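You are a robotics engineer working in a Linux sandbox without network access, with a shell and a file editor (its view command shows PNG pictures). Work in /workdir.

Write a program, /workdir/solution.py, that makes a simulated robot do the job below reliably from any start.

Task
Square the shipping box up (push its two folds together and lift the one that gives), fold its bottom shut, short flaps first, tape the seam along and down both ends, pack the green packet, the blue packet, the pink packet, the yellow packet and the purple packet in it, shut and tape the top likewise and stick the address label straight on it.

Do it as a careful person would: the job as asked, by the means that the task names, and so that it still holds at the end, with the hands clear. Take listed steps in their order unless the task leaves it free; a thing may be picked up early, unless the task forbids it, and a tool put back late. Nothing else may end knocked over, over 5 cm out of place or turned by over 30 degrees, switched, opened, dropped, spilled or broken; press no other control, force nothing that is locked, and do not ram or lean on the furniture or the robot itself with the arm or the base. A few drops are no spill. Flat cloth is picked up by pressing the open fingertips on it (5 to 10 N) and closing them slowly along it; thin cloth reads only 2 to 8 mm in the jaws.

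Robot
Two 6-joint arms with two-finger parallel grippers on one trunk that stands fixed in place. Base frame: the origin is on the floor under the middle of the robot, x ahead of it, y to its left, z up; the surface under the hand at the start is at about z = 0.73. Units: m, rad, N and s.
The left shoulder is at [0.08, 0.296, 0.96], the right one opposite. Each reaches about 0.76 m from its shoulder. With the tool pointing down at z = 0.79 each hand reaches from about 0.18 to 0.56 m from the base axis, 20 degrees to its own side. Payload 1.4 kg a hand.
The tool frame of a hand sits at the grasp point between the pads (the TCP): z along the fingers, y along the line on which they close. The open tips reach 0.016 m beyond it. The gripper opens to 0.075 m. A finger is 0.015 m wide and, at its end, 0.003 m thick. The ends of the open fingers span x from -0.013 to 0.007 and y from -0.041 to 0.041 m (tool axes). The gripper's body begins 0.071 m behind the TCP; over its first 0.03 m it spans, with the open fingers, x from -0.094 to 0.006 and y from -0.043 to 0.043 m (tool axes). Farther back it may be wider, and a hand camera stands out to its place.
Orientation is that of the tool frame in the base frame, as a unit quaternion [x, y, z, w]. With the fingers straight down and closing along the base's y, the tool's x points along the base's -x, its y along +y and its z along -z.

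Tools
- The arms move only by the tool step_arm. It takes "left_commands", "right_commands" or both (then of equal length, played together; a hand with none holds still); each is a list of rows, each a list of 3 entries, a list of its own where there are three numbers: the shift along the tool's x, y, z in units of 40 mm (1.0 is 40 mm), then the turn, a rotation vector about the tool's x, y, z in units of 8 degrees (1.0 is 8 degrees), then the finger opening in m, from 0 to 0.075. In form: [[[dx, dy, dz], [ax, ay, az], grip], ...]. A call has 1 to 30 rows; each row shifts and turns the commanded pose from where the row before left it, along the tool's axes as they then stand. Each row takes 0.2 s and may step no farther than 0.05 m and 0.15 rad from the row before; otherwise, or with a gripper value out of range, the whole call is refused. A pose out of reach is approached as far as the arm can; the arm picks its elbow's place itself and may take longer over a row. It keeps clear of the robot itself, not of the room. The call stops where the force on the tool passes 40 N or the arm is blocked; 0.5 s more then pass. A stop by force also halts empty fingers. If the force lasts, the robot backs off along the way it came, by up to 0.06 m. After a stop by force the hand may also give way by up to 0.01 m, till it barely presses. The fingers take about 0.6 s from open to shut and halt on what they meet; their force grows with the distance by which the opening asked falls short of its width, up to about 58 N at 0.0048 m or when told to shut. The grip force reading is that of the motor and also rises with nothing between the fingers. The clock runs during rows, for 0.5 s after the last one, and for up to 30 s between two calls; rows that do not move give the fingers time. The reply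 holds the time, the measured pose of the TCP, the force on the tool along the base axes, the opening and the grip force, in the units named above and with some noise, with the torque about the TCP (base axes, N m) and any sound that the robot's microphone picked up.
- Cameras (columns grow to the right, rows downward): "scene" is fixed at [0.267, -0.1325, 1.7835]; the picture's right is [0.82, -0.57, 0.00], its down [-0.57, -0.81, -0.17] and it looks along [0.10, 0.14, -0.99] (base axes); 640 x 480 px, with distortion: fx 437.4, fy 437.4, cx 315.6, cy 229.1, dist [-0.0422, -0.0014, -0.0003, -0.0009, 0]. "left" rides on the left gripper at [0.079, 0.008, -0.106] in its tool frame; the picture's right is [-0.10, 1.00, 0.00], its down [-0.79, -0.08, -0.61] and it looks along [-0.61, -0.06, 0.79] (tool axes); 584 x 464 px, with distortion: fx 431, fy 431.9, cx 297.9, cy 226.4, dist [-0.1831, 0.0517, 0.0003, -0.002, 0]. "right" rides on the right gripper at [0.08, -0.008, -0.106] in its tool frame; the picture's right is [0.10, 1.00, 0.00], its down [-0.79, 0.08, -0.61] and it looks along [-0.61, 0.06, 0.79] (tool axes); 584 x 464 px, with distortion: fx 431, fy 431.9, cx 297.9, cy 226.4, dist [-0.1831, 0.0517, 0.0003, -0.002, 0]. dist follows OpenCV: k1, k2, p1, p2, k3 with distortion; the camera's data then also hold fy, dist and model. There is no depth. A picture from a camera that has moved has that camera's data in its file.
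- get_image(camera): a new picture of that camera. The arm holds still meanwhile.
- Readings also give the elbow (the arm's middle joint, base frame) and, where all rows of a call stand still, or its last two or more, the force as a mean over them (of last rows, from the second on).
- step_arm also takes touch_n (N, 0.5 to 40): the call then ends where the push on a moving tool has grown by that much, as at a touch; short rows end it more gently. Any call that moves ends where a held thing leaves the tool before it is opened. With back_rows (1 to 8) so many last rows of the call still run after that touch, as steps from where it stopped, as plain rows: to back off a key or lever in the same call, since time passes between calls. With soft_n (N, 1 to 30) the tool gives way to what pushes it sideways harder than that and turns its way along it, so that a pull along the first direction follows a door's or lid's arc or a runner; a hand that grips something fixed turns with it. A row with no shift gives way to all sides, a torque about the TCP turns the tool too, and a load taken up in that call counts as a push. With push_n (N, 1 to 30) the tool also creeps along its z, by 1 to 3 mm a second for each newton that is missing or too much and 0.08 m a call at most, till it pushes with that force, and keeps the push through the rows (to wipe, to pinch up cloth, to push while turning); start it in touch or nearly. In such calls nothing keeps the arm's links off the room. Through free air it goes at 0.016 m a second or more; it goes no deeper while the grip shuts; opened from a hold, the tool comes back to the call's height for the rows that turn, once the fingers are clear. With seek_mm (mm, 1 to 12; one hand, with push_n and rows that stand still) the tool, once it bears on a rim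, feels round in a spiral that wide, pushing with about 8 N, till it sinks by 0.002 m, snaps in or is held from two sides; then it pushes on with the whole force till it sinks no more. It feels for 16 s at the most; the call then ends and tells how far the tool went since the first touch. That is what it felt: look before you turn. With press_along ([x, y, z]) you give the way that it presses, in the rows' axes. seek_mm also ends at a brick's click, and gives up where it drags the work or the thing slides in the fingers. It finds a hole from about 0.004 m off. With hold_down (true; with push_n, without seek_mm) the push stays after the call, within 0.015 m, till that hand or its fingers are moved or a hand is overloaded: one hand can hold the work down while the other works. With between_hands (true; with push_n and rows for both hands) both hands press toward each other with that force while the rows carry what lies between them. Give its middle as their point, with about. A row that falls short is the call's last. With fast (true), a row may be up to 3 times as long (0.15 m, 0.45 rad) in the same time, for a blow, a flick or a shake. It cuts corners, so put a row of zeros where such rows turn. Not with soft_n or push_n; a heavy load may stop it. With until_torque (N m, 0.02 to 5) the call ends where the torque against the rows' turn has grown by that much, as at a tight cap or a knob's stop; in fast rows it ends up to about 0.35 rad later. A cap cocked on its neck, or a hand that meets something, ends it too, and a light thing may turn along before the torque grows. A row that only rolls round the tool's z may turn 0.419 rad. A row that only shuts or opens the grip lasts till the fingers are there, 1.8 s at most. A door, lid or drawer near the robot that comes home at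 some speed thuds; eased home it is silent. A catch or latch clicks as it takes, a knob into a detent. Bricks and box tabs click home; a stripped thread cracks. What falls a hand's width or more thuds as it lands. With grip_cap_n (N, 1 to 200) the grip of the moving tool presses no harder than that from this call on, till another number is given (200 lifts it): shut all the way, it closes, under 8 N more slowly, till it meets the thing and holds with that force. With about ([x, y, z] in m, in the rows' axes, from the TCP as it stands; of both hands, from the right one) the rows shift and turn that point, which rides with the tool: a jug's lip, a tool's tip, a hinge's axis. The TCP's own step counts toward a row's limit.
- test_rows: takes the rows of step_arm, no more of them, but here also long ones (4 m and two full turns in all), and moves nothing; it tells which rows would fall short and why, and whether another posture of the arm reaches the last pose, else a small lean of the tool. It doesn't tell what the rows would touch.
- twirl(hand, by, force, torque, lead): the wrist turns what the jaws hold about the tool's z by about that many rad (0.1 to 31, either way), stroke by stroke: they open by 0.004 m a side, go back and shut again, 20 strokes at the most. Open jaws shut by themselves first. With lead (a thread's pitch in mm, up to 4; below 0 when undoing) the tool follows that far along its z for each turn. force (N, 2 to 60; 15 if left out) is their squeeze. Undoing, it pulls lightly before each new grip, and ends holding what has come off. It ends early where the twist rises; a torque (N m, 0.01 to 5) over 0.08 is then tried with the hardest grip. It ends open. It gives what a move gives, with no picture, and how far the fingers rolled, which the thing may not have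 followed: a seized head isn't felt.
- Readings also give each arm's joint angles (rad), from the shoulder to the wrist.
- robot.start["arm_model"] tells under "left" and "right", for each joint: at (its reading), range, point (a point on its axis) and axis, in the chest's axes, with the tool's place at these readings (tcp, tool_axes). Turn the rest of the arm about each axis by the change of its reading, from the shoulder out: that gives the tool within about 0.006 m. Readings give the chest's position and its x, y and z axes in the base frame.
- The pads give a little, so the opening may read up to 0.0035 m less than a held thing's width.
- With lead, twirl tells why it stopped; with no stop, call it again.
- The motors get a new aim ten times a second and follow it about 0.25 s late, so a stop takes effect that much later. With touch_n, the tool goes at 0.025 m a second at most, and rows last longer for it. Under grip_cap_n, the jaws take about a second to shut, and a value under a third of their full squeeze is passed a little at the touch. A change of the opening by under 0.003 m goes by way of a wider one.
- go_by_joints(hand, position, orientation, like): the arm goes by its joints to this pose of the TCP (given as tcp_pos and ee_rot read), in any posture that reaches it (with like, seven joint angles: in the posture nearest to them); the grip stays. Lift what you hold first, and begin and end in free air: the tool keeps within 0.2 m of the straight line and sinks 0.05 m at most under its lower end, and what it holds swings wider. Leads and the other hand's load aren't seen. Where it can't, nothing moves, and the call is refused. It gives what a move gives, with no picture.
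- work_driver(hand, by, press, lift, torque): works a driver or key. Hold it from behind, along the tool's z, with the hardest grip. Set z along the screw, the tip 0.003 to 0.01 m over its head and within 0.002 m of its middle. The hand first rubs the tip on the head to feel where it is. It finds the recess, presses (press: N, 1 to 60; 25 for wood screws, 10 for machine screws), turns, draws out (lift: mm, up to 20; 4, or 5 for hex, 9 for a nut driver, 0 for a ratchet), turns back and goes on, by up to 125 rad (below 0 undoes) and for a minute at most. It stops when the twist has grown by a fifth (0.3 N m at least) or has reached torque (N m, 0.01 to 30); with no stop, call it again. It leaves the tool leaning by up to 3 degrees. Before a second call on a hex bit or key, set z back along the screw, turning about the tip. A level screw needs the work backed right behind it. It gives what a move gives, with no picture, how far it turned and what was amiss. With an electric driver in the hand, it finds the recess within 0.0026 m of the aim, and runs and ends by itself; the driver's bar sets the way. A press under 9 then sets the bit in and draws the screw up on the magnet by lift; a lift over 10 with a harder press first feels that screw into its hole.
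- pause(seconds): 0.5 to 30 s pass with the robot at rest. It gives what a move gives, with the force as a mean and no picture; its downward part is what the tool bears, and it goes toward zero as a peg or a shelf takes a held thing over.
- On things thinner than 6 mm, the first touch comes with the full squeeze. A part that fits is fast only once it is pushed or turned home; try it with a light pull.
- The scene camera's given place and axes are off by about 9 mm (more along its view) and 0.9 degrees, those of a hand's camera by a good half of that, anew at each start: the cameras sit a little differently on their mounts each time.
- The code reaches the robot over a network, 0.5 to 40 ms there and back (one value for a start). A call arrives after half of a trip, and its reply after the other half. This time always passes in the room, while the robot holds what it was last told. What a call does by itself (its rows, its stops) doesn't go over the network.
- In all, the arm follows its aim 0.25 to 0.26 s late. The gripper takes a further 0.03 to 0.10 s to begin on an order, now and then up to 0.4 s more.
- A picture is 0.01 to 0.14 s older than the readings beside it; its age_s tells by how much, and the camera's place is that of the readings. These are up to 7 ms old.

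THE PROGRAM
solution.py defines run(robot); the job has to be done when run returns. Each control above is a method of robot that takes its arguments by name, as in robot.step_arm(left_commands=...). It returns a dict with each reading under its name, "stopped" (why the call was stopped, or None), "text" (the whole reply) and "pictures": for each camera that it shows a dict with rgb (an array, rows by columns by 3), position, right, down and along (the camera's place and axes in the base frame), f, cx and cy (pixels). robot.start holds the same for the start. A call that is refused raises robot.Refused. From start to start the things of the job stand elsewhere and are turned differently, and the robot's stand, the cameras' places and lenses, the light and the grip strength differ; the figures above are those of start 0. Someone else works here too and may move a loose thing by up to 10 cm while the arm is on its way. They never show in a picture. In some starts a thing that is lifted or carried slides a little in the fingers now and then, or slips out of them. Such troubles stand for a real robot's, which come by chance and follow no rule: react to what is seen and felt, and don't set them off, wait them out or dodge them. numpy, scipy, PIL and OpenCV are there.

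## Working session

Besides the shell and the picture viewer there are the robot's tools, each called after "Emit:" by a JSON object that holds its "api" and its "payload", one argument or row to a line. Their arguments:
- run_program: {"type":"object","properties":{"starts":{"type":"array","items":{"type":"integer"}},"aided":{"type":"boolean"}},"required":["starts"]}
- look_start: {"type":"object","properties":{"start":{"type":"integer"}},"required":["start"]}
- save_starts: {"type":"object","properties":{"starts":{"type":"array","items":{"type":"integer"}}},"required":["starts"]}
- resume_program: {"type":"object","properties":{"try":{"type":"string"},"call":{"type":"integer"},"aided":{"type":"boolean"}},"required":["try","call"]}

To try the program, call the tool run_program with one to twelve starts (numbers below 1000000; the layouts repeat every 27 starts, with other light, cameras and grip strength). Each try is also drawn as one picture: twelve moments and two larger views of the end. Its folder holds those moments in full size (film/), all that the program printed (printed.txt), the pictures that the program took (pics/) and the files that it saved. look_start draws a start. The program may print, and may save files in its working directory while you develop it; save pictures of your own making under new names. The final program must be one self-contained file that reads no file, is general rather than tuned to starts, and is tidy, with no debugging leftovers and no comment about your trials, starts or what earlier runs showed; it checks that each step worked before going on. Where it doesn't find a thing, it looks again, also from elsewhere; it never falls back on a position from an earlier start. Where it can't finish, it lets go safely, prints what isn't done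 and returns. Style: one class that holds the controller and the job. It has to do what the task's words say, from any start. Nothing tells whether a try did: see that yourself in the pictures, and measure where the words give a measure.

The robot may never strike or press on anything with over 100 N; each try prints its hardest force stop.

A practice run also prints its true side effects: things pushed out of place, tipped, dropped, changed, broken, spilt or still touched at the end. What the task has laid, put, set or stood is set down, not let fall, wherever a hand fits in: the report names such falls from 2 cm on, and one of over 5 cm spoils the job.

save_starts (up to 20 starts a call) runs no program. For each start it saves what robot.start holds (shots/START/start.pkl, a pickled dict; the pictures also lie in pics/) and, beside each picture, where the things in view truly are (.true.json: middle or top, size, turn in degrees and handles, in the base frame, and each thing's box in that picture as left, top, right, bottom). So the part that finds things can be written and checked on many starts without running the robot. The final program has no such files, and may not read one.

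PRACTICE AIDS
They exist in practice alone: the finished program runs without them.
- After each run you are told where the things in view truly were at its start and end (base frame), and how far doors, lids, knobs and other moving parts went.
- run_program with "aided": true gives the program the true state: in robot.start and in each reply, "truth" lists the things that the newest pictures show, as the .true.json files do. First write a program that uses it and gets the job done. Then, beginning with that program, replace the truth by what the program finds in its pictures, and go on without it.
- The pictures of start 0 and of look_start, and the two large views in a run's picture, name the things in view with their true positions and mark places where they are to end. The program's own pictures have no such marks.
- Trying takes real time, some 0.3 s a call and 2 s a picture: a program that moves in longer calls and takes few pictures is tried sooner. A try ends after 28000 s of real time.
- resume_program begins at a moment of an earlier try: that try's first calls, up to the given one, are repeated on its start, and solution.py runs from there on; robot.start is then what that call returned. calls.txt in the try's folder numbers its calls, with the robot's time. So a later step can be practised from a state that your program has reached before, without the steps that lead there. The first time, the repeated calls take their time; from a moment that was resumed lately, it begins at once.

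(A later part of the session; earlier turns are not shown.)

```bash
cd /workdir && cat src/30_calib* src/35_see*
```

```text
    # ---------------------------------------------------------------- cameras

    def camera_pose(self, name, q=None):
        place, rot = self.mount[name]
        if name == "scene":
            return place, rot
        tcp, tool = self.pose_at(name, self.joints(name) if q is None else q)
        return tcp + tool @ place, tool @ rot

    def look(self, name):
        """A new picture, with the calibrated place of its camera."""
        place, rot = self.camera_pose(name)
        view = dict(name=name, rgb=np.ascontiguousarray(self.robot.get_image(camera=name)["pictures"][name]["rgb"]),
                    place=place, rot=rot, q=None if name == "scene" else self.joints(name))
        return dict(view, clear=self.clear_of_robot(view))

    def project(self, view, points):
        """Pixels of points; those behind the camera or far outside its lens come out negative."""
        matrix, (k1, k2, p1, p2, _) = self.lens[view["name"]]
        local = (points - view["place"]) @ view["rot"]
        depth = np.maximum(local[..., 2], 1e-3)
        x, y = local[..., 0] / depth, local[..., 1] / depth
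        r2 = x * x + y * y
        gain = 1 + k1 * r2 + k2 * r2 * r2
        u = (x * gain + 2 * p1 * x * y + p2 * (r2 + 2 * x * x)) * matrix[0, 0] + matrix[0, 2]
        v = (y * gain + 2 * p2 * x * y + p1 * (r2 + 2 * y * y)) * matrix[1, 1] + matrix[1, 2]
        return np.where((r2 < 1.5)[..., None], np.stack([u, v], -1), -99.0)

    def undistort(self, view, pixels):
        matrix, dist = self.lens[view["name"]]
        pixels = np.asarray(pixels, float).reshape(-1, 1, 2)
        return cv2.undistortPointsIter(pixels, matrix, dist, None, None, (3, 30, 1e-6))[:, 0]

    def rays(self, view, pixels):
        flat = self.undistort(view, pixels)
        rays = np.c_[flat, np.ones(len(flat))] @ view["rot"].T
        return rays / np.linalg.norm(rays, axis=1)[:, None]

    def on_plane(self, view, pixels, height):
        rays = self.rays(view, pixels)
        return view["place"] + rays * ((height - view["place"][2]) / rays[:, 2:])

    def clear_of_robot(self, view):
        """Mask of the pixels that the arms do not cover."""
        mask, focal = np.full(view["rgb"].shape[:2], 255, np.uint8), self.lens[view["name"]][0][0, 0]
        for hand in HANDS:
            if hand == view["name"]:
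                own = dict(zip(("place", "rot"), self.mount[hand]), name=hand)
                for side in (1, -1):
                    pixels = self.project(own, (FINGER + Y * self.state[hand + "_finger_gap"] / 2) * [1, side, 1])
                    cv2.fillConvexPoly(mask, cv2.convexHull(pixels[pixels[:, 1] > 0].astype(np.int32)), 0)
                mask[int(0.77 * len(mask)):] = 0
                continue
            balls = self.body(hand, self.joints(hand))
            sizes = focal * (1.3 * balls[:, 3] + 0.016) / np.maximum((balls[:, :3] - view["place"]) @ view["rot"][:, 2], 0.05)
            for (u, v), size in zip(self.project(view, balls[:, :3]), sizes):
                if u != -99:
                    cv2.circle(mask, (int(u), int(v)), int(size), 0, -1)
        return mask

    # ---------------------------------------------------------------- calibration

    def find_tracks(self, views):
        """Features seen in three or more views: rows of (view, point, x, y) and a first guess of the points."""
        sift, matcher = cv2.SIFT_create(1500, contrastThreshold=0.012, enable_precise_upscale=True), cv2.BFMatcher()
        found = []
        for view in views:
            grey = cv2.cvtColor(view["rgb"], cv2.COLOR_RGB2GRAY)
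            keys, codes = sift.detectAndCompute(grey, view["clear"])
            found.append((self.undistort(view, [key.pt for key in keys]), np.sqrt(codes / codes.sum(1)[:, None])))
        parent = {}

        def root(node):
            while parent.setdefault(node, node) != node:
                node = parent[node]
            return node

        for i, (flat_i, codes_i) in enumerate(found):
            for k, (flat_k, codes_k) in enumerate(found[:i]):
                pairs = np.array([(a.queryIdx, a.trainIdx) for a, b in matcher.knnMatch(codes_i, codes_k, k=2)
                                  if a.distance < 0.75 * b.distance])
                if len(pairs) < 10:
                    continue
                good = cv2.findEssentialMat(flat_i[pairs[:, 0]], flat_k[pairs[:, 1]], np.eye(3), cv2.RANSAC, 0.999, 0.0025)[1]
                if good is not None and good.sum() >= 10:
                    for a, b in pairs[good[:, 0] > 0]:
                        parent[root((i, a))] = root((k, b))
        groups = {}
        for node in list(parent):
            groups.setdefault(root(node), []).append(node)
        rows, points = [], []
        for group in groups.values():
            if len(group) < 3 or len({i for i, _ in group}) < len(group):
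                continue
            rays = np.array([unit(views[i]["rot"] @ np.r_[found[i][0][a], 1]) for i, a in group])
            eyes = np.array([views[i]["place"] for i, _ in group])
            across = np.eye(3) - rays[:, :, None] * rays[:, None]
            if np.linalg.eigvalsh(across.sum(0))[0] < 0.03:
                continue
            point = np.linalg.solve(across.sum(0), np.einsum("nij,nj->i", across, eyes))
            agree = np.sum((point - eyes) * rays, 1) / np.linalg.norm(point - eyes, axis=1)
            if 0.65 < point[2] < 1.15 and agree.min() > np.cos(0.14):
                rows += [(i, len(points), *found[i][0][a]) for i, a in group]
                points.append(point)
        return np.array(rows), np.array(points)

    def adjust(self, views, rows, points):
        """Bundle adjustment for the joints' offsets and the cameras' mounts. Returns the points that fit well."""
        count = len(views)
        cam, pt, seen = rows[:, 0].astype(int), rows[:, 1].astype(int), rows[:, 2:]
        places, rots = np.array([v["place"] for v in views]), np.array([v["rot"] for v in views])
        given = dict(self.mount)
        slot = {"left": 6 * count, "right": 6 * count + 12, "scene": 6 * count + 24}
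        arm_spread = np.r_[np.radians([1.5, 0.7, 0.7, 2.5, 2.5, 3.0]), 0.004, 0.004, 0.007, np.radians([0.35] * 3)]
        spread = np.r_[arm_spread, arm_spread, [0.01] * 3, np.radians([0.8] * 3)]
        unknown = np.zeros(30)
        for i in range(30):
            arm = points[pt] - places[cam]
            local = np.einsum("nji,nj->ni", rots[cam], arm)
            error = (local[:, :2] / local[:, 2:] - seen) * 430
            lens = np.zeros((len(local), 2, 3))
            lens[:, 0, 0] = lens[:, 1, 1] = 430 / local[:, 2]
            lens[:, :, 2] = -430 * local[:, :2] / local[:, 2:] ** 2
            by_point = lens @ rots[cam].transpose(0, 2, 1)
            by_cam = np.concatenate([-by_point, by_point @ skew(arm)], 2)
            size = np.linalg.norm(error, axis=1)
            scale = max(0.5, 20 * 0.78 ** i)
            weight = (1 / (1 + (size / scale) ** 2) / scale ** 2)[:, None, None]
            normal, slope = np.zeros((6 * count + 30, 6 * count + 30)), np.zeros(6 * count + 30)
            point_normal, point_slope = np.tile(np.eye(3) * 100, (len(points), 1, 1)), np.zeros((len(points), 3))
            np.add.at(point_normal, pt, weight * by_point.transpose(0, 2, 1) @ by_point)
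            np.add.at(point_slope, pt, np.einsum("nij,ni->nj", by_point * weight, error))
            link = np.zeros((count + 5, len(points), 6, 3))
            link[cam, pt] = weight * by_cam.transpose(0, 2, 1) @ by_point
            for k, view in enumerate(views):
                name, own = view["name"], slice(6 * k, 6 * k + 6)
                jac = (by_cam * np.sqrt(weight))[cam == k].reshape(-1, 6)
                normal[own, own] += jac.T @ jac
                slope[own] += jac.T @ (error * np.sqrt(weight[:, 0]))[cam == k].ravel()
                place, rot = self.camera_pose(name, view["q"])
                jac = np.zeros((6, len(slope)))
                jac[:, own] = np.eye(6)
                if name == "scene":
                    jac[:, slot[name]:] = -np.eye(6)
                    trust = np.full(6, 1e4)
                else:
                    _, tool, pivots, spins = self.forward(name, self.true_joints(name, view["q"]))
                    jac[:, slot[name]:slot[name] + 6] = -np.vstack([cross(spins, place - pivots).T, spins.T])
                    jac[:, slot[name] + 6:slot[name] + 12] = -np.kron(np.eye(2), tool)
                    trust = 1 / np.r_[[0.0007] * 3, np.radians([0.12] * 3)]
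                jac *= trust[:, None]
                normal += jac.T @ jac
                slope += jac.T @ (np.r_[places[k] - place, turn_of(rots[k] @ rot.T)] * trust)
            normal[-30:, -30:] += np.diag(spread ** -2.0)
            slope[-30:] += unknown / spread ** 2
            inverse = np.linalg.inv(point_normal)
            reduced = (link @ inverse).transpose(0, 2, 1, 3).reshape(len(slope), -1)
            link = link.transpose(0, 2, 1, 3).reshape(len(slope), -1)
            step = -np.linalg.solve(normal - reduced @ link.T, slope - reduced @ point_slope.ravel())
            points = points - np.einsum("nij,nj->ni", inverse, point_slope + (link.T @ step).reshape(-1, 3))
            moves = step[:-30].reshape(-1, 6)
            places, rots = places + moves[:, :3], Rotation.from_rotvec(moves[:, 3:]).as_matrix() @ rots
            unknown += step[-30:]
            self.offset = {"left": unknown[:6].copy(), "right": unknown[12:18].copy()}
            for name, change in (("left", unknown[6:12]), ("right", unknown[18:24]), ("scene", unknown[24:])):
                self.mount[name] = (given[name][0] + change[:3], turn(change[3:]) @ given[name][1])
        for view, place, rot in zip(views, places, rots):
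            view["place"], view["rot"] = place, rot
        self.check(np.median(np.bincount(cam[size < 1.5], minlength=count)) > 15, "the pictures don't fit together")
        return points[np.bincount(pt[size < 1.5], minlength=len(points)) > 2]

    def calibrate(self):
        """Look at the table from many postures and work out where the hands and the cameras truly are."""
        self.offset = {hand: np.zeros(6) for hand in HANDS}
        self.swing(left=PARK, right=PARK)
        views = [self.look("scene")]
        for hand in HANDS:
            for q in TOUR - np.eye(6)[0] * (0.3 if hand == "left" else 0.0):
                self.swing(**{hand: q})
                views.append(self.look(hand))
            self.swing(**{hand: PARK})
        return views, self.adjust(views, *self.find_tracks(views))

    def shift_frame(self, rot, shift, views):
        """Restate the arms, the scene camera and the views in a frame moved by rot and shift."""
        self.base = (rot @ self.base[0], rot @ self.base[1] + shift)
        self.mount["scene"] = (rot @ self.mount["scene"][0] + shift, rot @ self.mount["scene"][1])
        for view in views:
            view["place"], view["rot"] = rot @ view["place"] + shift, rot @ view["rot"]

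    # ---------------------------------------------------------------- finding outlines

    @staticmethod
    def sample(image, pixels):
        pixels = pixels.astype(np.float32)
        return cv2.remap(image, pixels[..., 0], pixels[..., 1], cv2.INTER_LINEAR)

    def plan(self, view, image, height):
        """An image of a view as it falls on a level plane."""
        return self.sample(image, self.project(view, np.stack(np.broadcast_arrays(PLAN_X[:, None], PLAN_Y, height), -1)))

    @staticmethod
    def colours(view):
        """For each pixel the logarithms of red and of blue over green, and of blue."""
        if "colours" not in view:
            logs = np.log(cv2.GaussianBlur(view["rgb"].astype(np.float32), (0, 0), 0.7) + 5)
            view["colours"] = np.dstack([logs[..., ::2] - logs[..., 1:2], logs[..., 2]])
        return view["colours"]

    def table_grey(self, views):
        """The commonest greyish colour on the table in a camera's views."""
        middle = (np.abs(PLAN_X - 0.5) < 0.22)[:, None] & (np.abs(PLAN_Y - 0.17) < 0.42)
        seen = np.vstack([self.plan(view, self.colours(view), TABLE)[middle & (self.plan(view, view["clear"], TABLE) == 255)]
                          for view in views])
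        grey = np.array([0.05, -0.02])
        for radius in (0.15, 0.1, 0.06, 0.04):
            grey = np.median(seen[np.linalg.norm(seen[:, :2] - grey[:2], axis=1) < radius], 0)
        return grey.astype(np.float32)

    def likeness(self, view, name):
        """How much each pixel looks like a thing, from 0 to 1."""
        colours = self.colours(view) - self.grey[view["name"]]
        if name == "label":
            return np.clip(0.35 + colours[..., 2] / 0.8, 0, 1)
        size = np.hypot(*HUES[name])
        u, v = np.float32(HUES[name] / size)
        along, off = colours[..., 0] * u + colours[..., 1] * v, np.abs(colours[..., 0] * v - colours[..., 1] * u)
        return np.float32(np.clip(1.5 * along / size - 0.5, 0, 1) * np.clip(2 - off / (0.02 + 0.17 * np.abs(along)), 0, 1))

    @staticmethod
    def cover(view, blocks, height):
        """The cells of a plan that blocks cover in a view."""
        cells, eye = np.zeros((len(PLAN_X), len(PLAN_Y)), np.uint8), view["place"]
        for centre, rot, half in blocks:
            corners = centre + (CORNERS * half) @ rot.T - eye
            flat = eye + corners * (height - eye[2]) / np.minimum(corners[:, 2:], -0.01)
            polygon = np.round((flat[:, 1::-1] - [PLAN_Y[0], PLAN_X[0]]) / CELL * 8).astype(np.int32)
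            cv2.fillConvexPoly(cells, cv2.convexHull(polygon), 1, shift=3)
        return cells

    def in_sight(self, view, hiders, height):
        """The cells of a plan that neither the robot nor anything higher hides."""
        higher = [block for block in hiders if block[0][2] + np.abs(block[1][2]) @ block[2] > height + 0.01]
        return np.float32((self.plan(view, view["clear"], height) == 255) & (self.cover(view, higher, height) == 0))

    def search(self, name, view, shape, guess, turns, reach, hiders):
        """Where near a guess (x, y, yaw) a shape best covers the thing's colour: the score, the share in sight and the place."""
        height = np.mean([centre[2] for centre, _, _ in shape(*guess)])
        known = self.in_sight(view, hiders, height)
        seen = self.plan(view, self.likeness(view, name), height) * known
        for turns, reach, doubt in ((turns, reach, 0.0), (np.arange(-9, 10, 3), 0.03, 0.004)):
            found = []
            near = (np.hypot(PLAN_X[:, None] - guess[0], PLAN_Y - guess[1]) <= reach).astype(np.uint8)
            row, column = int((guess[0] - PLAN_X[0]) / CELL), int((guess[1] - PLAN_Y[0]) / CELL)
            for turned in turns:
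                inside = self.cover(view, shape(guess[0], guess[1], guess[2] + turned), height)
                ring = cv2.dilate(inside, np.ones((7, 7), np.uint8)) - inside
                ring[row, column] |= 1 - inside[row, column]
                left, top, width, depth = cv2.boundingRect(inside + ring)
                window = np.s_[top:top + depth, left:left + width]
                total = partial(cv2.filter2D, ddepth=-1, anchor=(column - left, row - top), borderType=cv2.BORDER_CONSTANT)
                scores = total(seen - 0.35 * known, kernel=np.float32(inside[window])) - total(seen, kernel=np.float32(ring[window]))
                _, score, _, (k, i) = cv2.minMaxLoc(scores, near)
                found.append((score / (0.65 * inside.sum() + 1) - doubt * abs(turned),
                              (guess[0] + (i - row) * CELL, guess[1] + (k - column) * CELL, guess[2] + turned)))
            score, guess = max(found)
        inside = self.cover(view, shape(*guess), height)
        return score, (known * inside).sum() / max(inside.sum(), 1), np.array(guess)

    @staticmethod
    def first_hit(eye, points, blocks):
        """How far along the way from the eye to each point the nearest block begins; infinite where there is none."""
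        centres, rots, halves = blocks
        start, way = (eye - centres)[:, None] @ rots, (points - eye) @ rots + 1e-12
        ends = np.array([(sign * halves[:, None] - start) / way for sign in (1, -1)])
        enter, leave = ends.min(0).max(-1), ends.max(0).min(-1)
        return np.where((enter < leave) & (leave > 0), enter, np.inf).min(0)

    @staticmethod
    def edge_points(blocks, spacing=0.007):
        """Points along the edges of blocks, and the edges' directions."""
        points, directions = [], []
        for centre, rot, half in blocks:
            for axis in range(3):
                count = int(2 * half[axis] / spacing + 0.5)
                shares = np.eye(3)[axis] * ((2 * np.arange(count) + 1) / max(count, 1))[:, None]
                points.append(centre + ((CORNERS[CORNERS[:, axis] < 0, None] + shares) * half).reshape(-1, 3) @ rot.T)
                directions.append(np.tile(rot[:, axis], (4 * count, 1)))
        return np.vstack(points), np.vstack(directions)

    def find_edges(self, name, view, points, directions, blocks, hiders, reach):
        """Of the points on the outline in a view: their indices, the outward directions, and how far out the true edge lies."""
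        eye, sides = view["place"], cross(directions, points - view["place"])
        sides /= np.linalg.norm(sides, axis=1)[:, None]
        covered = [np.isfinite(self.first_hit(eye, points + sides * offset, blocks)) for offset in (-0.0002, 0.0002)]
        sides *= np.where(covered[0], 1, -1)[:, None]
        index = np.flatnonzero(covered[0] != covered[1])
        step = np.linalg.norm(points.mean(0) - eye) / self.lens[view["name"]][0][0, 0] / 2
        offsets = step * np.arange(-int(reach / step) - 7, int(reach / step) + 8)
        if len(index):
            index = index[np.isinf(self.first_hit(eye, points[index] + sides[index] * 0.004, blocks))]
        if len(index):
            index = index[(self.first_hit(eye, points[index], hiders) > 0.99) & (
                self.sample(view["clear"], self.project(view, points[index, None] + sides[index, None] * offsets[::4, None])) == 255).all(1)]
        if not len(index):
            return index, sides[index], np.zeros(0), np.zeros(0)
        pixels = self.project(view, points[index, None] + sides[index, None] * offsets[:, None])
        sums = np.cumsum(self.sample(self.likeness(view, name), pixels), 1)
        within = (sums[:, 5:-5] - sums[:, :-10]) / 5
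        drop = np.maximum(within - (sums[:, 10:] - sums[:, 5:-5]) / 5, 0)
        rgb = self.sample(view["rgb"].astype(np.float32), pixels)
        slope = np.linalg.norm(rgb[:, 7:-3] - rgb[:, 4:-6], axis=2)
        merit = (drop + 0.1 * within) * slope * np.exp(-0.5 * (offsets[5:-5] / reach) ** 2)
        best, rows = np.clip(merit.argmax(1), 1, merit.shape[1] - 2), np.arange(len(index))
        before, peak, after = (slope[rows, best + k] for k in (-1, 0, 1))
        nudge = np.clip((after - before) / np.maximum(2 * (2 * peak - before - after), 1e-3), -1, 1)
        weights = np.maximum(np.clip(4 * drop[rows, best] - 0.6, 0, 1), 0.5 * within[rows, best] * (peak > 25))
        return index, sides[index], offsets[best + 5] + step * (0.5 + nudge), weights

    def fit(self, name, views, shape, guess, spread, hiders):
        """Adjust the values of a shape till its outline lies on the thing's edges. Returns them and the share that does."""
        values, spread = np.array(guess, float), np.array(spread, float)
        for reach in (0.016, 0.011, 0.007, 0.005, 0.004):
            blocks = shape(*values)
            points, directions = self.edge_points(blocks)
            moves = np.stack([self.edge_points(shape(*values + step))[0] - points for step in np.diag(spread) / 100], -1) * 100
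            index, sides, offsets, weights = (np.concatenate(part) for part in zip(
                *[self.find_edges(name, view, points, directions, stack(blocks), stack(hiders), reach) for view in views]))
            jac, step = np.einsum("ni,nik->nk", sides, moves[index]), np.zeros(len(values))
            for scale in np.array([1.0, 0.6, 0.4, 0.3, 0.3]) * reach:
                trust = weights / (1 + ((offsets - jac @ step) / scale) ** 2) ** 2 / 0.003 ** 2
                step = np.linalg.solve(jac.T * trust @ jac + np.eye(len(step)), jac.T * trust @ offsets + (guess - values) / spread)
            values = values + step * spread
        return values, (weights * (np.abs(offsets - jac @ step) < 0.0025)).sum() / max(len(index), 20)
```

```bash
cd /workdir && cat src/40_box* src/42_find* src/45_square*
```

```text
    # ---------------------------------------------------------------- the box's shape

    @staticmethod
    def panels(box):
        """Blocks of the four walls, the bottom's flaps and the top's. Axes: along the crease, away from it, outward."""
        lean = np.array([-np.cos(np.radians(box.skew)), np.sin(np.radians(box.skew)), 0])
        side = np.array([lean[1], -lean[0], 0])
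        along, outward = np.array([lean, -lean, X, -X]), np.array([side, -side, -Y, Y])
        middle = np.array([X * LENGTH, -X * LENGTH, -lean * WIDTH, lean * WIDTH]) / 2 + outward * CARD / 2
        span = np.array([WIDTH, WIDTH, LENGTH, LENGTH]) / 2
        blocks = [(middle[i], np.column_stack([along[i], Z, outward[i]]), (span[i], HALF_HEIGHT[i], CARD / 2)) for i in range(4)]
        for end, up in enumerate((-Z, Z)):
            for i, angle in enumerate(np.radians(box.flaps[end])):
                away, face = up * np.cos(angle) - outward[i] * np.sin(angle), outward[i] * np.cos(angle) + up * np.sin(angle)
                blocks.append((middle[i] + up * HALF_HEIGHT[i] + away * FLAP / 2, np.column_stack([along[i], away, face]),
                               (span[i] - 0.003, FLAP / 2, CARD / 2)))
        return [(box.centre + box.rot @ centre, box.rot @ rot, np.array(half)) for centre, rot, half in blocks]

    def set_on_table(self, box, lift=0.0):
        """The same box with its lowest corner on the table, or so far above it."""
        lowest = min(centre[2] - np.abs(rot[2]) @ half for centre, rot, half in self.panels(box))
        return box._replace(centre=box.centre + Z * (TABLE + lift - lowest))

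    def lying_box(self, x, y, yaw, skew=2):
        """The open box on its front wall, with its bottom toward the robot."""
        return self.set_on_table(Box(np.array([x, y, 0.0]), about(Z, yaw) @ np.column_stack([Y, Z, X]), skew, np.zeros((2, 4))))

    def slid(self, x, y, swing):
        """States of the box as it slides to a place, swinging round."""
        box = self.box
        return [box._replace(centre=box.centre + ([x, y, box.centre[2]] - box.centre) * share, rot=about(Z, swing * share) @ box.rot)
                for share in np.linspace(0, 1, 5)]

    def side_for(self, hand, pair):
        """Of two facing walls or flaps, the one on that hand's side."""
        return max(pair, key=lambda index: SIDE[hand] * self.panels(self.box)[index][0][1])

    def upper_end(self):
        return int(self.box.rot[2, 2] > 0)

    def upper_flap(self, box, index):
        return self.panels(box)[4 + 4 * self.upper_end() + index]

    def flap_angle(self, pair):
        return self.box.flaps[self.upper_end(), pair[0]]

    def with_flaps(self, pair, angle):
        """The box with a pair of its upper flaps at an angle."""
        flaps = self.box.flaps.copy()
        flaps[self.upper_end(), pair] = angle
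        return self.box._replace(flaps=flaps)

    def seam(self):
        """The middle of the box's upper face, and axes along the seam (away and to the left), across it and up."""
        along = self.box.rot[:, 0] * np.sign(self.box.rot[:, 0] @ [1, 1, 0])
        return self.box.centre + Z * (HALF_HEIGHT[2] + CARD / 2), about(Z, heading(along))

    def inside(self, along, across, height):
        middle, frame = self.seam()
        return np.r_[middle[:2], FLOOR] + frame @ [along, across, height]

    # ---------------------------------------------------------------- finding the things

    def get_bearings(self):
        """Calibrate the arms and the cameras, and find the box, the table's edge and the things on it."""
        self.fixed, self.box, self.things = list(FIXED), None, {}
        views, points = self.calibrate()
        self.grey = {name: self.table_grey([view for view in views if view["name"] == name]) for name in self.lens}
        rot, shift = self.level(views)
        self.shift_frame(rot, shift, views)
        self.fixed.append(self.find_leaflet(points @ rot.T + shift))
        for name in ("label", "gun", *PACKETS):
            anywhere = np.array([PLAN_X.mean(), PLAN_Y.mean(), HEIGHTS[name]]), UPRIGHT
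            found = self.locate(name, views[:1], anywhere, 1.0)
            found = self.locate(name, views, found.pose, 0.01, 1) if found.sure else self.locate(name, views, anywhere, 1.0)
            self.check(found.sure, "the %s isn't in sight" % NAMES[name])
            self.things[name] = found.pose
        self.gun_home, self.edge = self.things["gun"], self.find_table_edge(views[0])
        self.fixed.append((np.array([self.edge - 0.23, 0.77, 0.5]), UPRIGHT, np.array([0.2, 0.3, 0.47])))  # furniture beside the robot

    def level(self, views):
        """Find the flat box, and tilt the frame till the box lies level on the table. Returns the turn and the shift."""
        score, _, guess = self.search("box", views[0], lambda *values: self.panels(self.lying_box(*values)),
                                      (PLAN_X.mean(), PLAN_Y.mean(), 0), range(-45, 46, 10), 0.4, self.fixed)
        box = self.lying_box(*guess)
        values, share = self.fit("box", views, lambda *values: self.panels(box._replace(
            centre=box.centre + values[:3], rot=turn(values[3:]) @ box.rot)), np.zeros(6), [0.02] * 3 + [0.05] * 3, self.fixed)
        self.check(score > 0.5 and share > 0.5, "the flat box isn't in sight")
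        rot = turn(values[3:] * [-1, -1, 0])
        self.box = self.lying_box(*guess[:2] + values[:2], guess[2] + np.degrees(values[5]))
        return rot, self.box.centre - rot @ (box.centre + values[:3])

    def find_leaflet(self, points):
        """The leaflet that leans behind the work, as a wide wall through the features on it."""
        points, best = points[(points[:, 0] > self.box.centre[0] + 0.15) & (points[:, 2] > TABLE + 0.04) & (points[:, 1] > -0.12)], []
        for _ in range(300 * (len(points) > 8)):
            a, b, c = points[self.random.choice(len(points), 3, replace=False)]
            normal = unit(cross(b - a, c - a) + 1e-9)
            on = points[np.abs((points - a) @ normal) < 0.004]
            if abs(normal[0]) > 0.6 and len(on) > len(best):
                best = on
        self.check(len(best) >= 8, "the leaflet isn't in sight")
        normal = np.linalg.svd(best - best.mean(0))[2][2]
        rot = axes(Z - normal * normal[2], Y - normal * normal[1])
        foot = best.mean(0) - rot[:, 2] * (best[:, 2].mean() - TABLE) / rot[2, 2]
        return foot + rot @ [0.003, 0, 0.17], rot, np.array([0.003, 0.33, 0.17])

    def find_table_edge(self, view):
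        """How far ahead the table begins: the farthest long line with something darker on its near side."""
        known = self.in_sight(view, self.solids(), TABLE) * (self.cover(view, self.panels(self.box), TABLE) == 0)
        bright, columns = self.plan(view, self.colours(view)[..., 2], TABLE), np.flatnonzero(np.abs(PLAN_Y - 0.2) < 0.38)
        steps = np.where(np.minimum(known[3:], known[:-3]) > 0, np.minimum(bright[3:] - bright[:-3], 0.3), 0.0)
        lines = [(steps[np.round(row + slope * (columns - columns.mean())).astype(int), columns].mean(), PLAN_X[row + 2])
                 for row in range(15, int((self.box.centre[0] - PLAN_X[0]) / CELL)) for slope in np.linspace(-0.07, 0.07, 15)]
        return max([x for strength, x in lines if strength > max(0.06, 0.9 * max(lines)[0])], default=0.2)

    def locate(self, name, views, expected, reach, searched=None):
        """Search some of the views within reach of an expected pose, or state of the box, and fit the outline in all."""
        hiders, most = self.solids(but=[name]), {"box": 30, "gun": 180}.get(name, 90) * (reach > 0.02)
        spread = [0.01, 0.01, 8, 8][:4 if name == "box" and not expected.flaps.any() and expected.skew > 20 else 3]

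        def pose(x, y, yaw, skewed=0.0):
            centre, rot = np.array([x, y, expected[0][2]]), about(Z, yaw) @ expected[1]
            return self.set_on_table(Box(centre, rot, expected.skew + skewed, expected.flaps)) if name == "box" else (centre, rot)

        def shape(*values):
            return self.panels(pose(*values)) if name == "box" else placed(OUTLINES[name], *pose(*values))

        score, seen, place = max((self.search(name, view, shape, (*expected[0][:2], 0), range(-most, most + 1, 12), reach, hiders)
                                  for view in views[:searched]), key=lambda found: found[0] + 0.3 * found[1])
        values, share = self.fit(name, views, shape, [*place, 0][:len(spread)], spread, hiders)
        return Sighting(seen > 0.25 and score > 0.3 * seen and share > 0.5, score / max(seen, 0.25) + 2 * share, seen, pose(*values))

    def follow(self, name, views, tolerance):
        """Look for a thing where it is expected, then all round. Notes its pose if that is off by more than a tolerance.

        Returns the share of it that is in sight, and whether it has moved or gone.
        """
        states = [self.box, *self.maybe] if name == "box" else [self.things[name]]
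        dropped = states if name == "box" else [(np.r_[states[0][0][:2], HEIGHTS[name]], states[0][1])]
        for guesses, reach in ((states, 0.01), (dropped, 0.15 if name == "box" else 0.5)):
            found = max((self.locate(name, views, guess, reach) for guess in guesses), key=lambda found: found[:2])
            if found.sure or found.seen < 0.5 and name not in self.lost:
                break
            self.lost.add(name)
        if not found.sure:
            return 0.0, name in self.lost
        self.lost.discard(name)
        turned = np.linalg.norm(turn_of(found.pose[1] @ states[0][1].T))
        off = np.linalg.norm(found.pose[0] - states[0][0]) + turned * (0.1 if name in ("box", "gun") else 0.03)
        if off > max(tolerance, 0.012 * (found.seen < 0.6 and name != "box")):
            if name == "box":
                self.box = found.pose
            else:
                self.things[name] = found.pose
        return found.seen, bool(off > max(tolerance, 0.012))

    def survey(self, name, views, tolerance):
        """Follow a thing in some views and the others in the first. Returns its share in sight, and which have moved."""
        seen, moved = self.follow(name, views, tolerance)
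        others = [other for other in ("box", *self.things) if other != name and other not in self.holding.values()]
        return seen, [name] * moved + [other for other in others if self.follow(other, views[:1], 0.02)[1] and other not in self.lost]

    def take_stock(self, name="box"):
        """Bring the poses up to date. Till the wanted thing is well in sight, the arms make way and then look for themselves."""
        for count, hand in enumerate((None, None) + HANDS * 3):
            if count == 1:
                self.park()
            around = (self.box if name == "box" else self.things[name])[0]
            views = [self.look("scene")] + (self.peek(hand, around + self.random.normal(0, 0.012 * count, 3) * [1, 1, 0]) if hand else [])
            if self.survey(name, views, 0.0)[0] > (0.6 if count == 0 else 0.3):
                self.maybe = []
                return
        raise Setback("the %s isn't in sight" % NAMES[name])

    def confirm(self, name, hand):
        """See that things are where they were; a small one is also looked at from the hand that goes for it."""
        views = [self.look(camera) for camera in (["scene"] if name == "box" else ["scene", hand])]
        moved = self.survey(name, views, 0.015 if name == "box" else 0.0)[1]
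        self.check(not moved, "not where it was: " + ", ".join(moved))

    def peek(self, hand, point, bearing=None):
        """A picture of a point from a hand, if it finds a place for it. A bearing is the wished direction of view, as a heading."""
        scene, (eye, lens) = self.blocks(), self.mount[hand]
        wish = heading(point - ARM_ROOT * [1, SIDE[hand], 1]) if bearing is None else bearing

        def judge(floor, yaw, pitch, roll, distance):
            camera = about(Z, yaw) @ about(Y, 90 + pitch) @ about(Z, roll)
            place, tool = point - camera[:, 2] * distance, camera @ lens.T
            hidden = self.first_hit(place, (point + 0.1 * (place - point))[None], scene)[0] < 1
            score, route, path = self.rate(hand, [Way(place - tool @ eye, tool, self.grip[hand])], [scene], None, floor)
            return score - hidden, route, path

        choice = self.best_of(judge, [wish - 45, 25, -180, 0.22], [wish + 45, 85 if bearing is None else 50, 180, 0.4])
        if choice.score < 0.7:
            return []
        self.travel(OTHER[hand], PARK)
        self.travel(hand, choice.path[0])
        return [self.look(hand)]

    def park(self):
        for hand in sorted(HANDS, key=lambda hand: -self.pose(hand)[0][2]):
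            self.travel(hand, PARK)

    # ---------------------------------------------------------------- squaring

    @staticmethod
    def fold_frame(box):
        """The point on the table under the lying box's left fold, and axes that run ahead, to the left and up."""
        frame = about(Z, heading(box.rot[:, 0]) - 90)
        return np.r_[box.centre[:2], TABLE] + frame @ Y * (LENGTH + WIDTH * np.cos(np.radians(box.skew))) / 2, frame

    def on_folds(self, box, skew, tilt, force=0.0, out=0.0, lifts=(0.0045, 0.0045), down=0.0):
        """Waypoints for shut fingertips that push the two folds together, with the box so skewed and its front wall so tilted.

        As it opens, the box is drawn toward the middle, where the right arm can follow it.
        """
        origin, frame = self.fold_frame(box)
        left = LENGTH * np.array([0, np.cos(np.radians(tilt)), np.sin(np.radians(tilt))])
        right = WIDTH * np.array([0, -np.cos(np.radians(skew - tilt)), np.sin(np.radians(skew - tilt))])
        drawn = np.clip(origin[1] - 0.3, 0, 0.115) * np.clip((skew - max(30, box.skew)) / 60, 0, 1)
        hinge, apart, opened = origin - frame @ Y * (LENGTH + drawn), unit(left - right), np.clip((skew - 20) / 100, 0, 1.1)
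        return dict(left=touch(hinge + frame @ (left + apart * [1, 1, 0] * out + Z * lifts[0]),
                               frame @ leaning(10, -27 - 13 * opened, 15), 0.0, -frame @ apart * force - Z * down),
                    right=touch(hinge + frame @ (right - apart * out + Z * lifts[1]),
                                frame @ leaning(24 - 4 * opened, 29 + opened, -18), 0.0, frame @ apart * force - Z * down))

    def plan_square(self, box, but=()):
        """How well both arms can follow the folds of a lying box."""
        ways, skew = partial(self.on_folds, box), box.skew * (box.skew > 20)
        steps = [ways(skew, 0, 0, 0.02 if skew else 0.012, (0.03, 0.03)), ways(skew, 0), ways(max(skew, 38), 14), ways(75, 19),
                 ways(135, 33), ways(88, 0.7, 0, 0.035)]
        scenes = [self.blocks(but=["box", *but])] * len(steps)
        return {hand: Choice(*self.rate(hand, [step[hand] for step in steps], scenes), None) for hand in HANDS}

    def lay_out(self):
        """Bring the flat box to where it can be squared, with the gun out of the way."""
        def states(x, y, yaw):
            return self.slid(x, y, yaw + 90 - heading(self.box.rot[:, 0]))

        def room(*values):
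            way = states(*values)
            squared = self.lying_box(*way[-1].centre[:2], values[2], 90)
            return min(self.box_room(way, ["gun"]), self.box_room([squared], ["gun"]),
                       *(choice.score for choice in self.plan_square(way[-1], ["gun"]).values()))

        low, high = np.array([0.31, 0.13, -15]), np.array([0.44, 0.29, 15])
        for lenience in (0.25, 0.35, 0.45):
            here = (*self.box.centre[:2], heading(self.box.rot[:, 0]) - 90)
            values = self.best_of(lambda floor, *values: (room(*values), None, None), low, high, (0.385, 0.2, 0), 200,
                                  cost=0.3 / (high - low)).values
            stay = room(*here) > min(room(*values), 1) - lenience and np.all((low - 0.015 < here) & (here < high + 0.015))
            way = states(*(here if stay else values))
            self.stow_gun(max(self.fold_frame(box)[0][1] for box in way) + 0.08)
            if stay:
                return
            self.slide_flat(way)

    def slide_flat(self, states):
        """Press on the flat box with both hands and draw it over the table."""
        start, end = self.fold_frame(states[0]), self.fold_frame(states[-1])

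        def route(x, y, *angles):
            draw = unit(end[0] - start[0] + (end[1] - start[1]) @ [x, y, 0] + 1e-9) * 2.2 - Z * 3.5
            return [touch(origin + frame @ [x, y, z], frame @ leaning(*angles), 0.0, push) for (origin, frame), z, push in (
                (start, 0.04, 0 * Z), (start, 0.018, 0 * Z), (start, 0.009, -3.5 * Z), (start, 0.009, draw), (end, 0.009, draw),
                (end, 0.009, -2 * Z), (end, 0.04, 0 * Z))]

        scenes, cost = [self.blocks(but=["box"])] * 7, np.array([2, 2, 0, 0, 0])
        choices = dict(left=self.choose("left", route, [-0.09, -0.1, 0, -20, -40], [0.0, -0.03, 40, 30, 40], scenes,
                                        first=[-0.03, -0.04, 15, 0, 0], cost=cost),
                       right=self.choose("right", route, [-0.09, -0.37, 0, -20, -40], [0.0, -0.24, 40, 30, 40], scenes,
                                         first=[-0.03, -0.28, 15, 20, 0], cost=cost))
        self.approach("box", **choices)
        self.box, self.maybe = states[-1], []
        for part, speed in ((slice(1, 2), 0.08), (slice(2, 3), 0.02), (slice(3, None), 0.05)):
            self.move(speed, **{hand: choice.route[part] for hand, choice in choices.items()})
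        self.take_stock()

    def span(self):
        return np.linalg.norm(self.tips("left") - self.tips("right"))

    def pop_open(self, ways, height):
        """Push the flat box's folds together and lift them till the walls give. The right fingertip goes so high on its fold."""
        self.move_both(0.02, [ways(0, 0, 0, 0.012, (0.002, 0.002), 2)])
        level = np.array([self.tips(hand)[2] for hand in HANDS]) - TABLE + [0.0, height]
        lifted = partial(ways, 0, 0, out=0.003, lifts=level + [0.03, 0.026])
        self.move_both(0.02, [ways(0, 0, 0, 0.012, level + 0.001), ways(0, 0, 1, 0.003, level), ways(0, 0, 5, 0.003, level)])
        for speed, force in ((0.04, 7), (0.1, 12)):
            if self.span() > 0.395:
                self.move_both(speed, [lifted(force)])
        before = self.span()
        if before > 0.395:
            self.move_both(0.1, [lifted(27)] * 2)
            self.move_both(0.05, [ways(27, 11, 22), ways(38, 14, 11)])
            if 0.33 < self.span() < before - 0.008:
                return True
            if self.span() > 0.33:
                self.move_both(0.06, [ways(0, 0, 5, 0.003, level + 0.01), ways(0, 0, 2, 0.003, level + 0.001), ways(0, 0, 0, 0.014, level + 0.003)])
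        self.move_both(0.08, [ways(0, 0, 0, 0.014, (0.04, 0.04))])
        return False

    def open_box(self, height):
        """Open the box far beyond square and hold it there till the creases have set, so that it springs back to square."""
        box, ways = self.box, partial(self.on_folds, self.box)
        self.approach("box", **self.plan_square(box))
        self.maybe = [self.lying_box(*np.mean([way.place[:2] for way in ways(skew, 0).values()], 0), heading(box.rot[:, 0]) - 90, skew)
                      for skew in (2, 30, 50, 70, 110, 90)]
        if box.skew > 20:
            self.move_both(0.04, [ways(box.skew, 0, 0, 0.015), ways(box.skew, 0, 3), ways(box.skew + 5, 10, 4)])
        elif not self.pop_open(ways, height):
            return
        self.move_both(0.09, [ways(*step) for step in ((55, 16, 6), (75, 19, 4), (95, 23, 3), (115, 28, 3), (135, 33, 4))
                              if step[0] > box.skew + 10])
        self.state = self.robot.pause(seconds=8)
        self.move_both(0.09, [ways(120, 26, 2), ways(108, 17, 1.5), ways(96, 6, 1), ways(90, 0.7, 0.3), ways(88, 0.7, 0, 0.035),
                              ways(88, 0.7, 0, 0.035, (0.025, 0.025))])
        self.box = self.maybe.pop()

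    def square(self):
        """Square the box up; it ends lying on its front wall."""
        self.take_stock()
        for height in (0.006, 0.0075, 0.0045, 0.006):
            if self.box.skew > 82 or abs(self.box.rot[2, 2]) > 0.5:
                return
            if self.box.skew < 20:
                self.lay_out()
            self.open_box(height)
            self.take_stock()
        self.check(self.box.skew > 82, "the box doesn't stay square")
```

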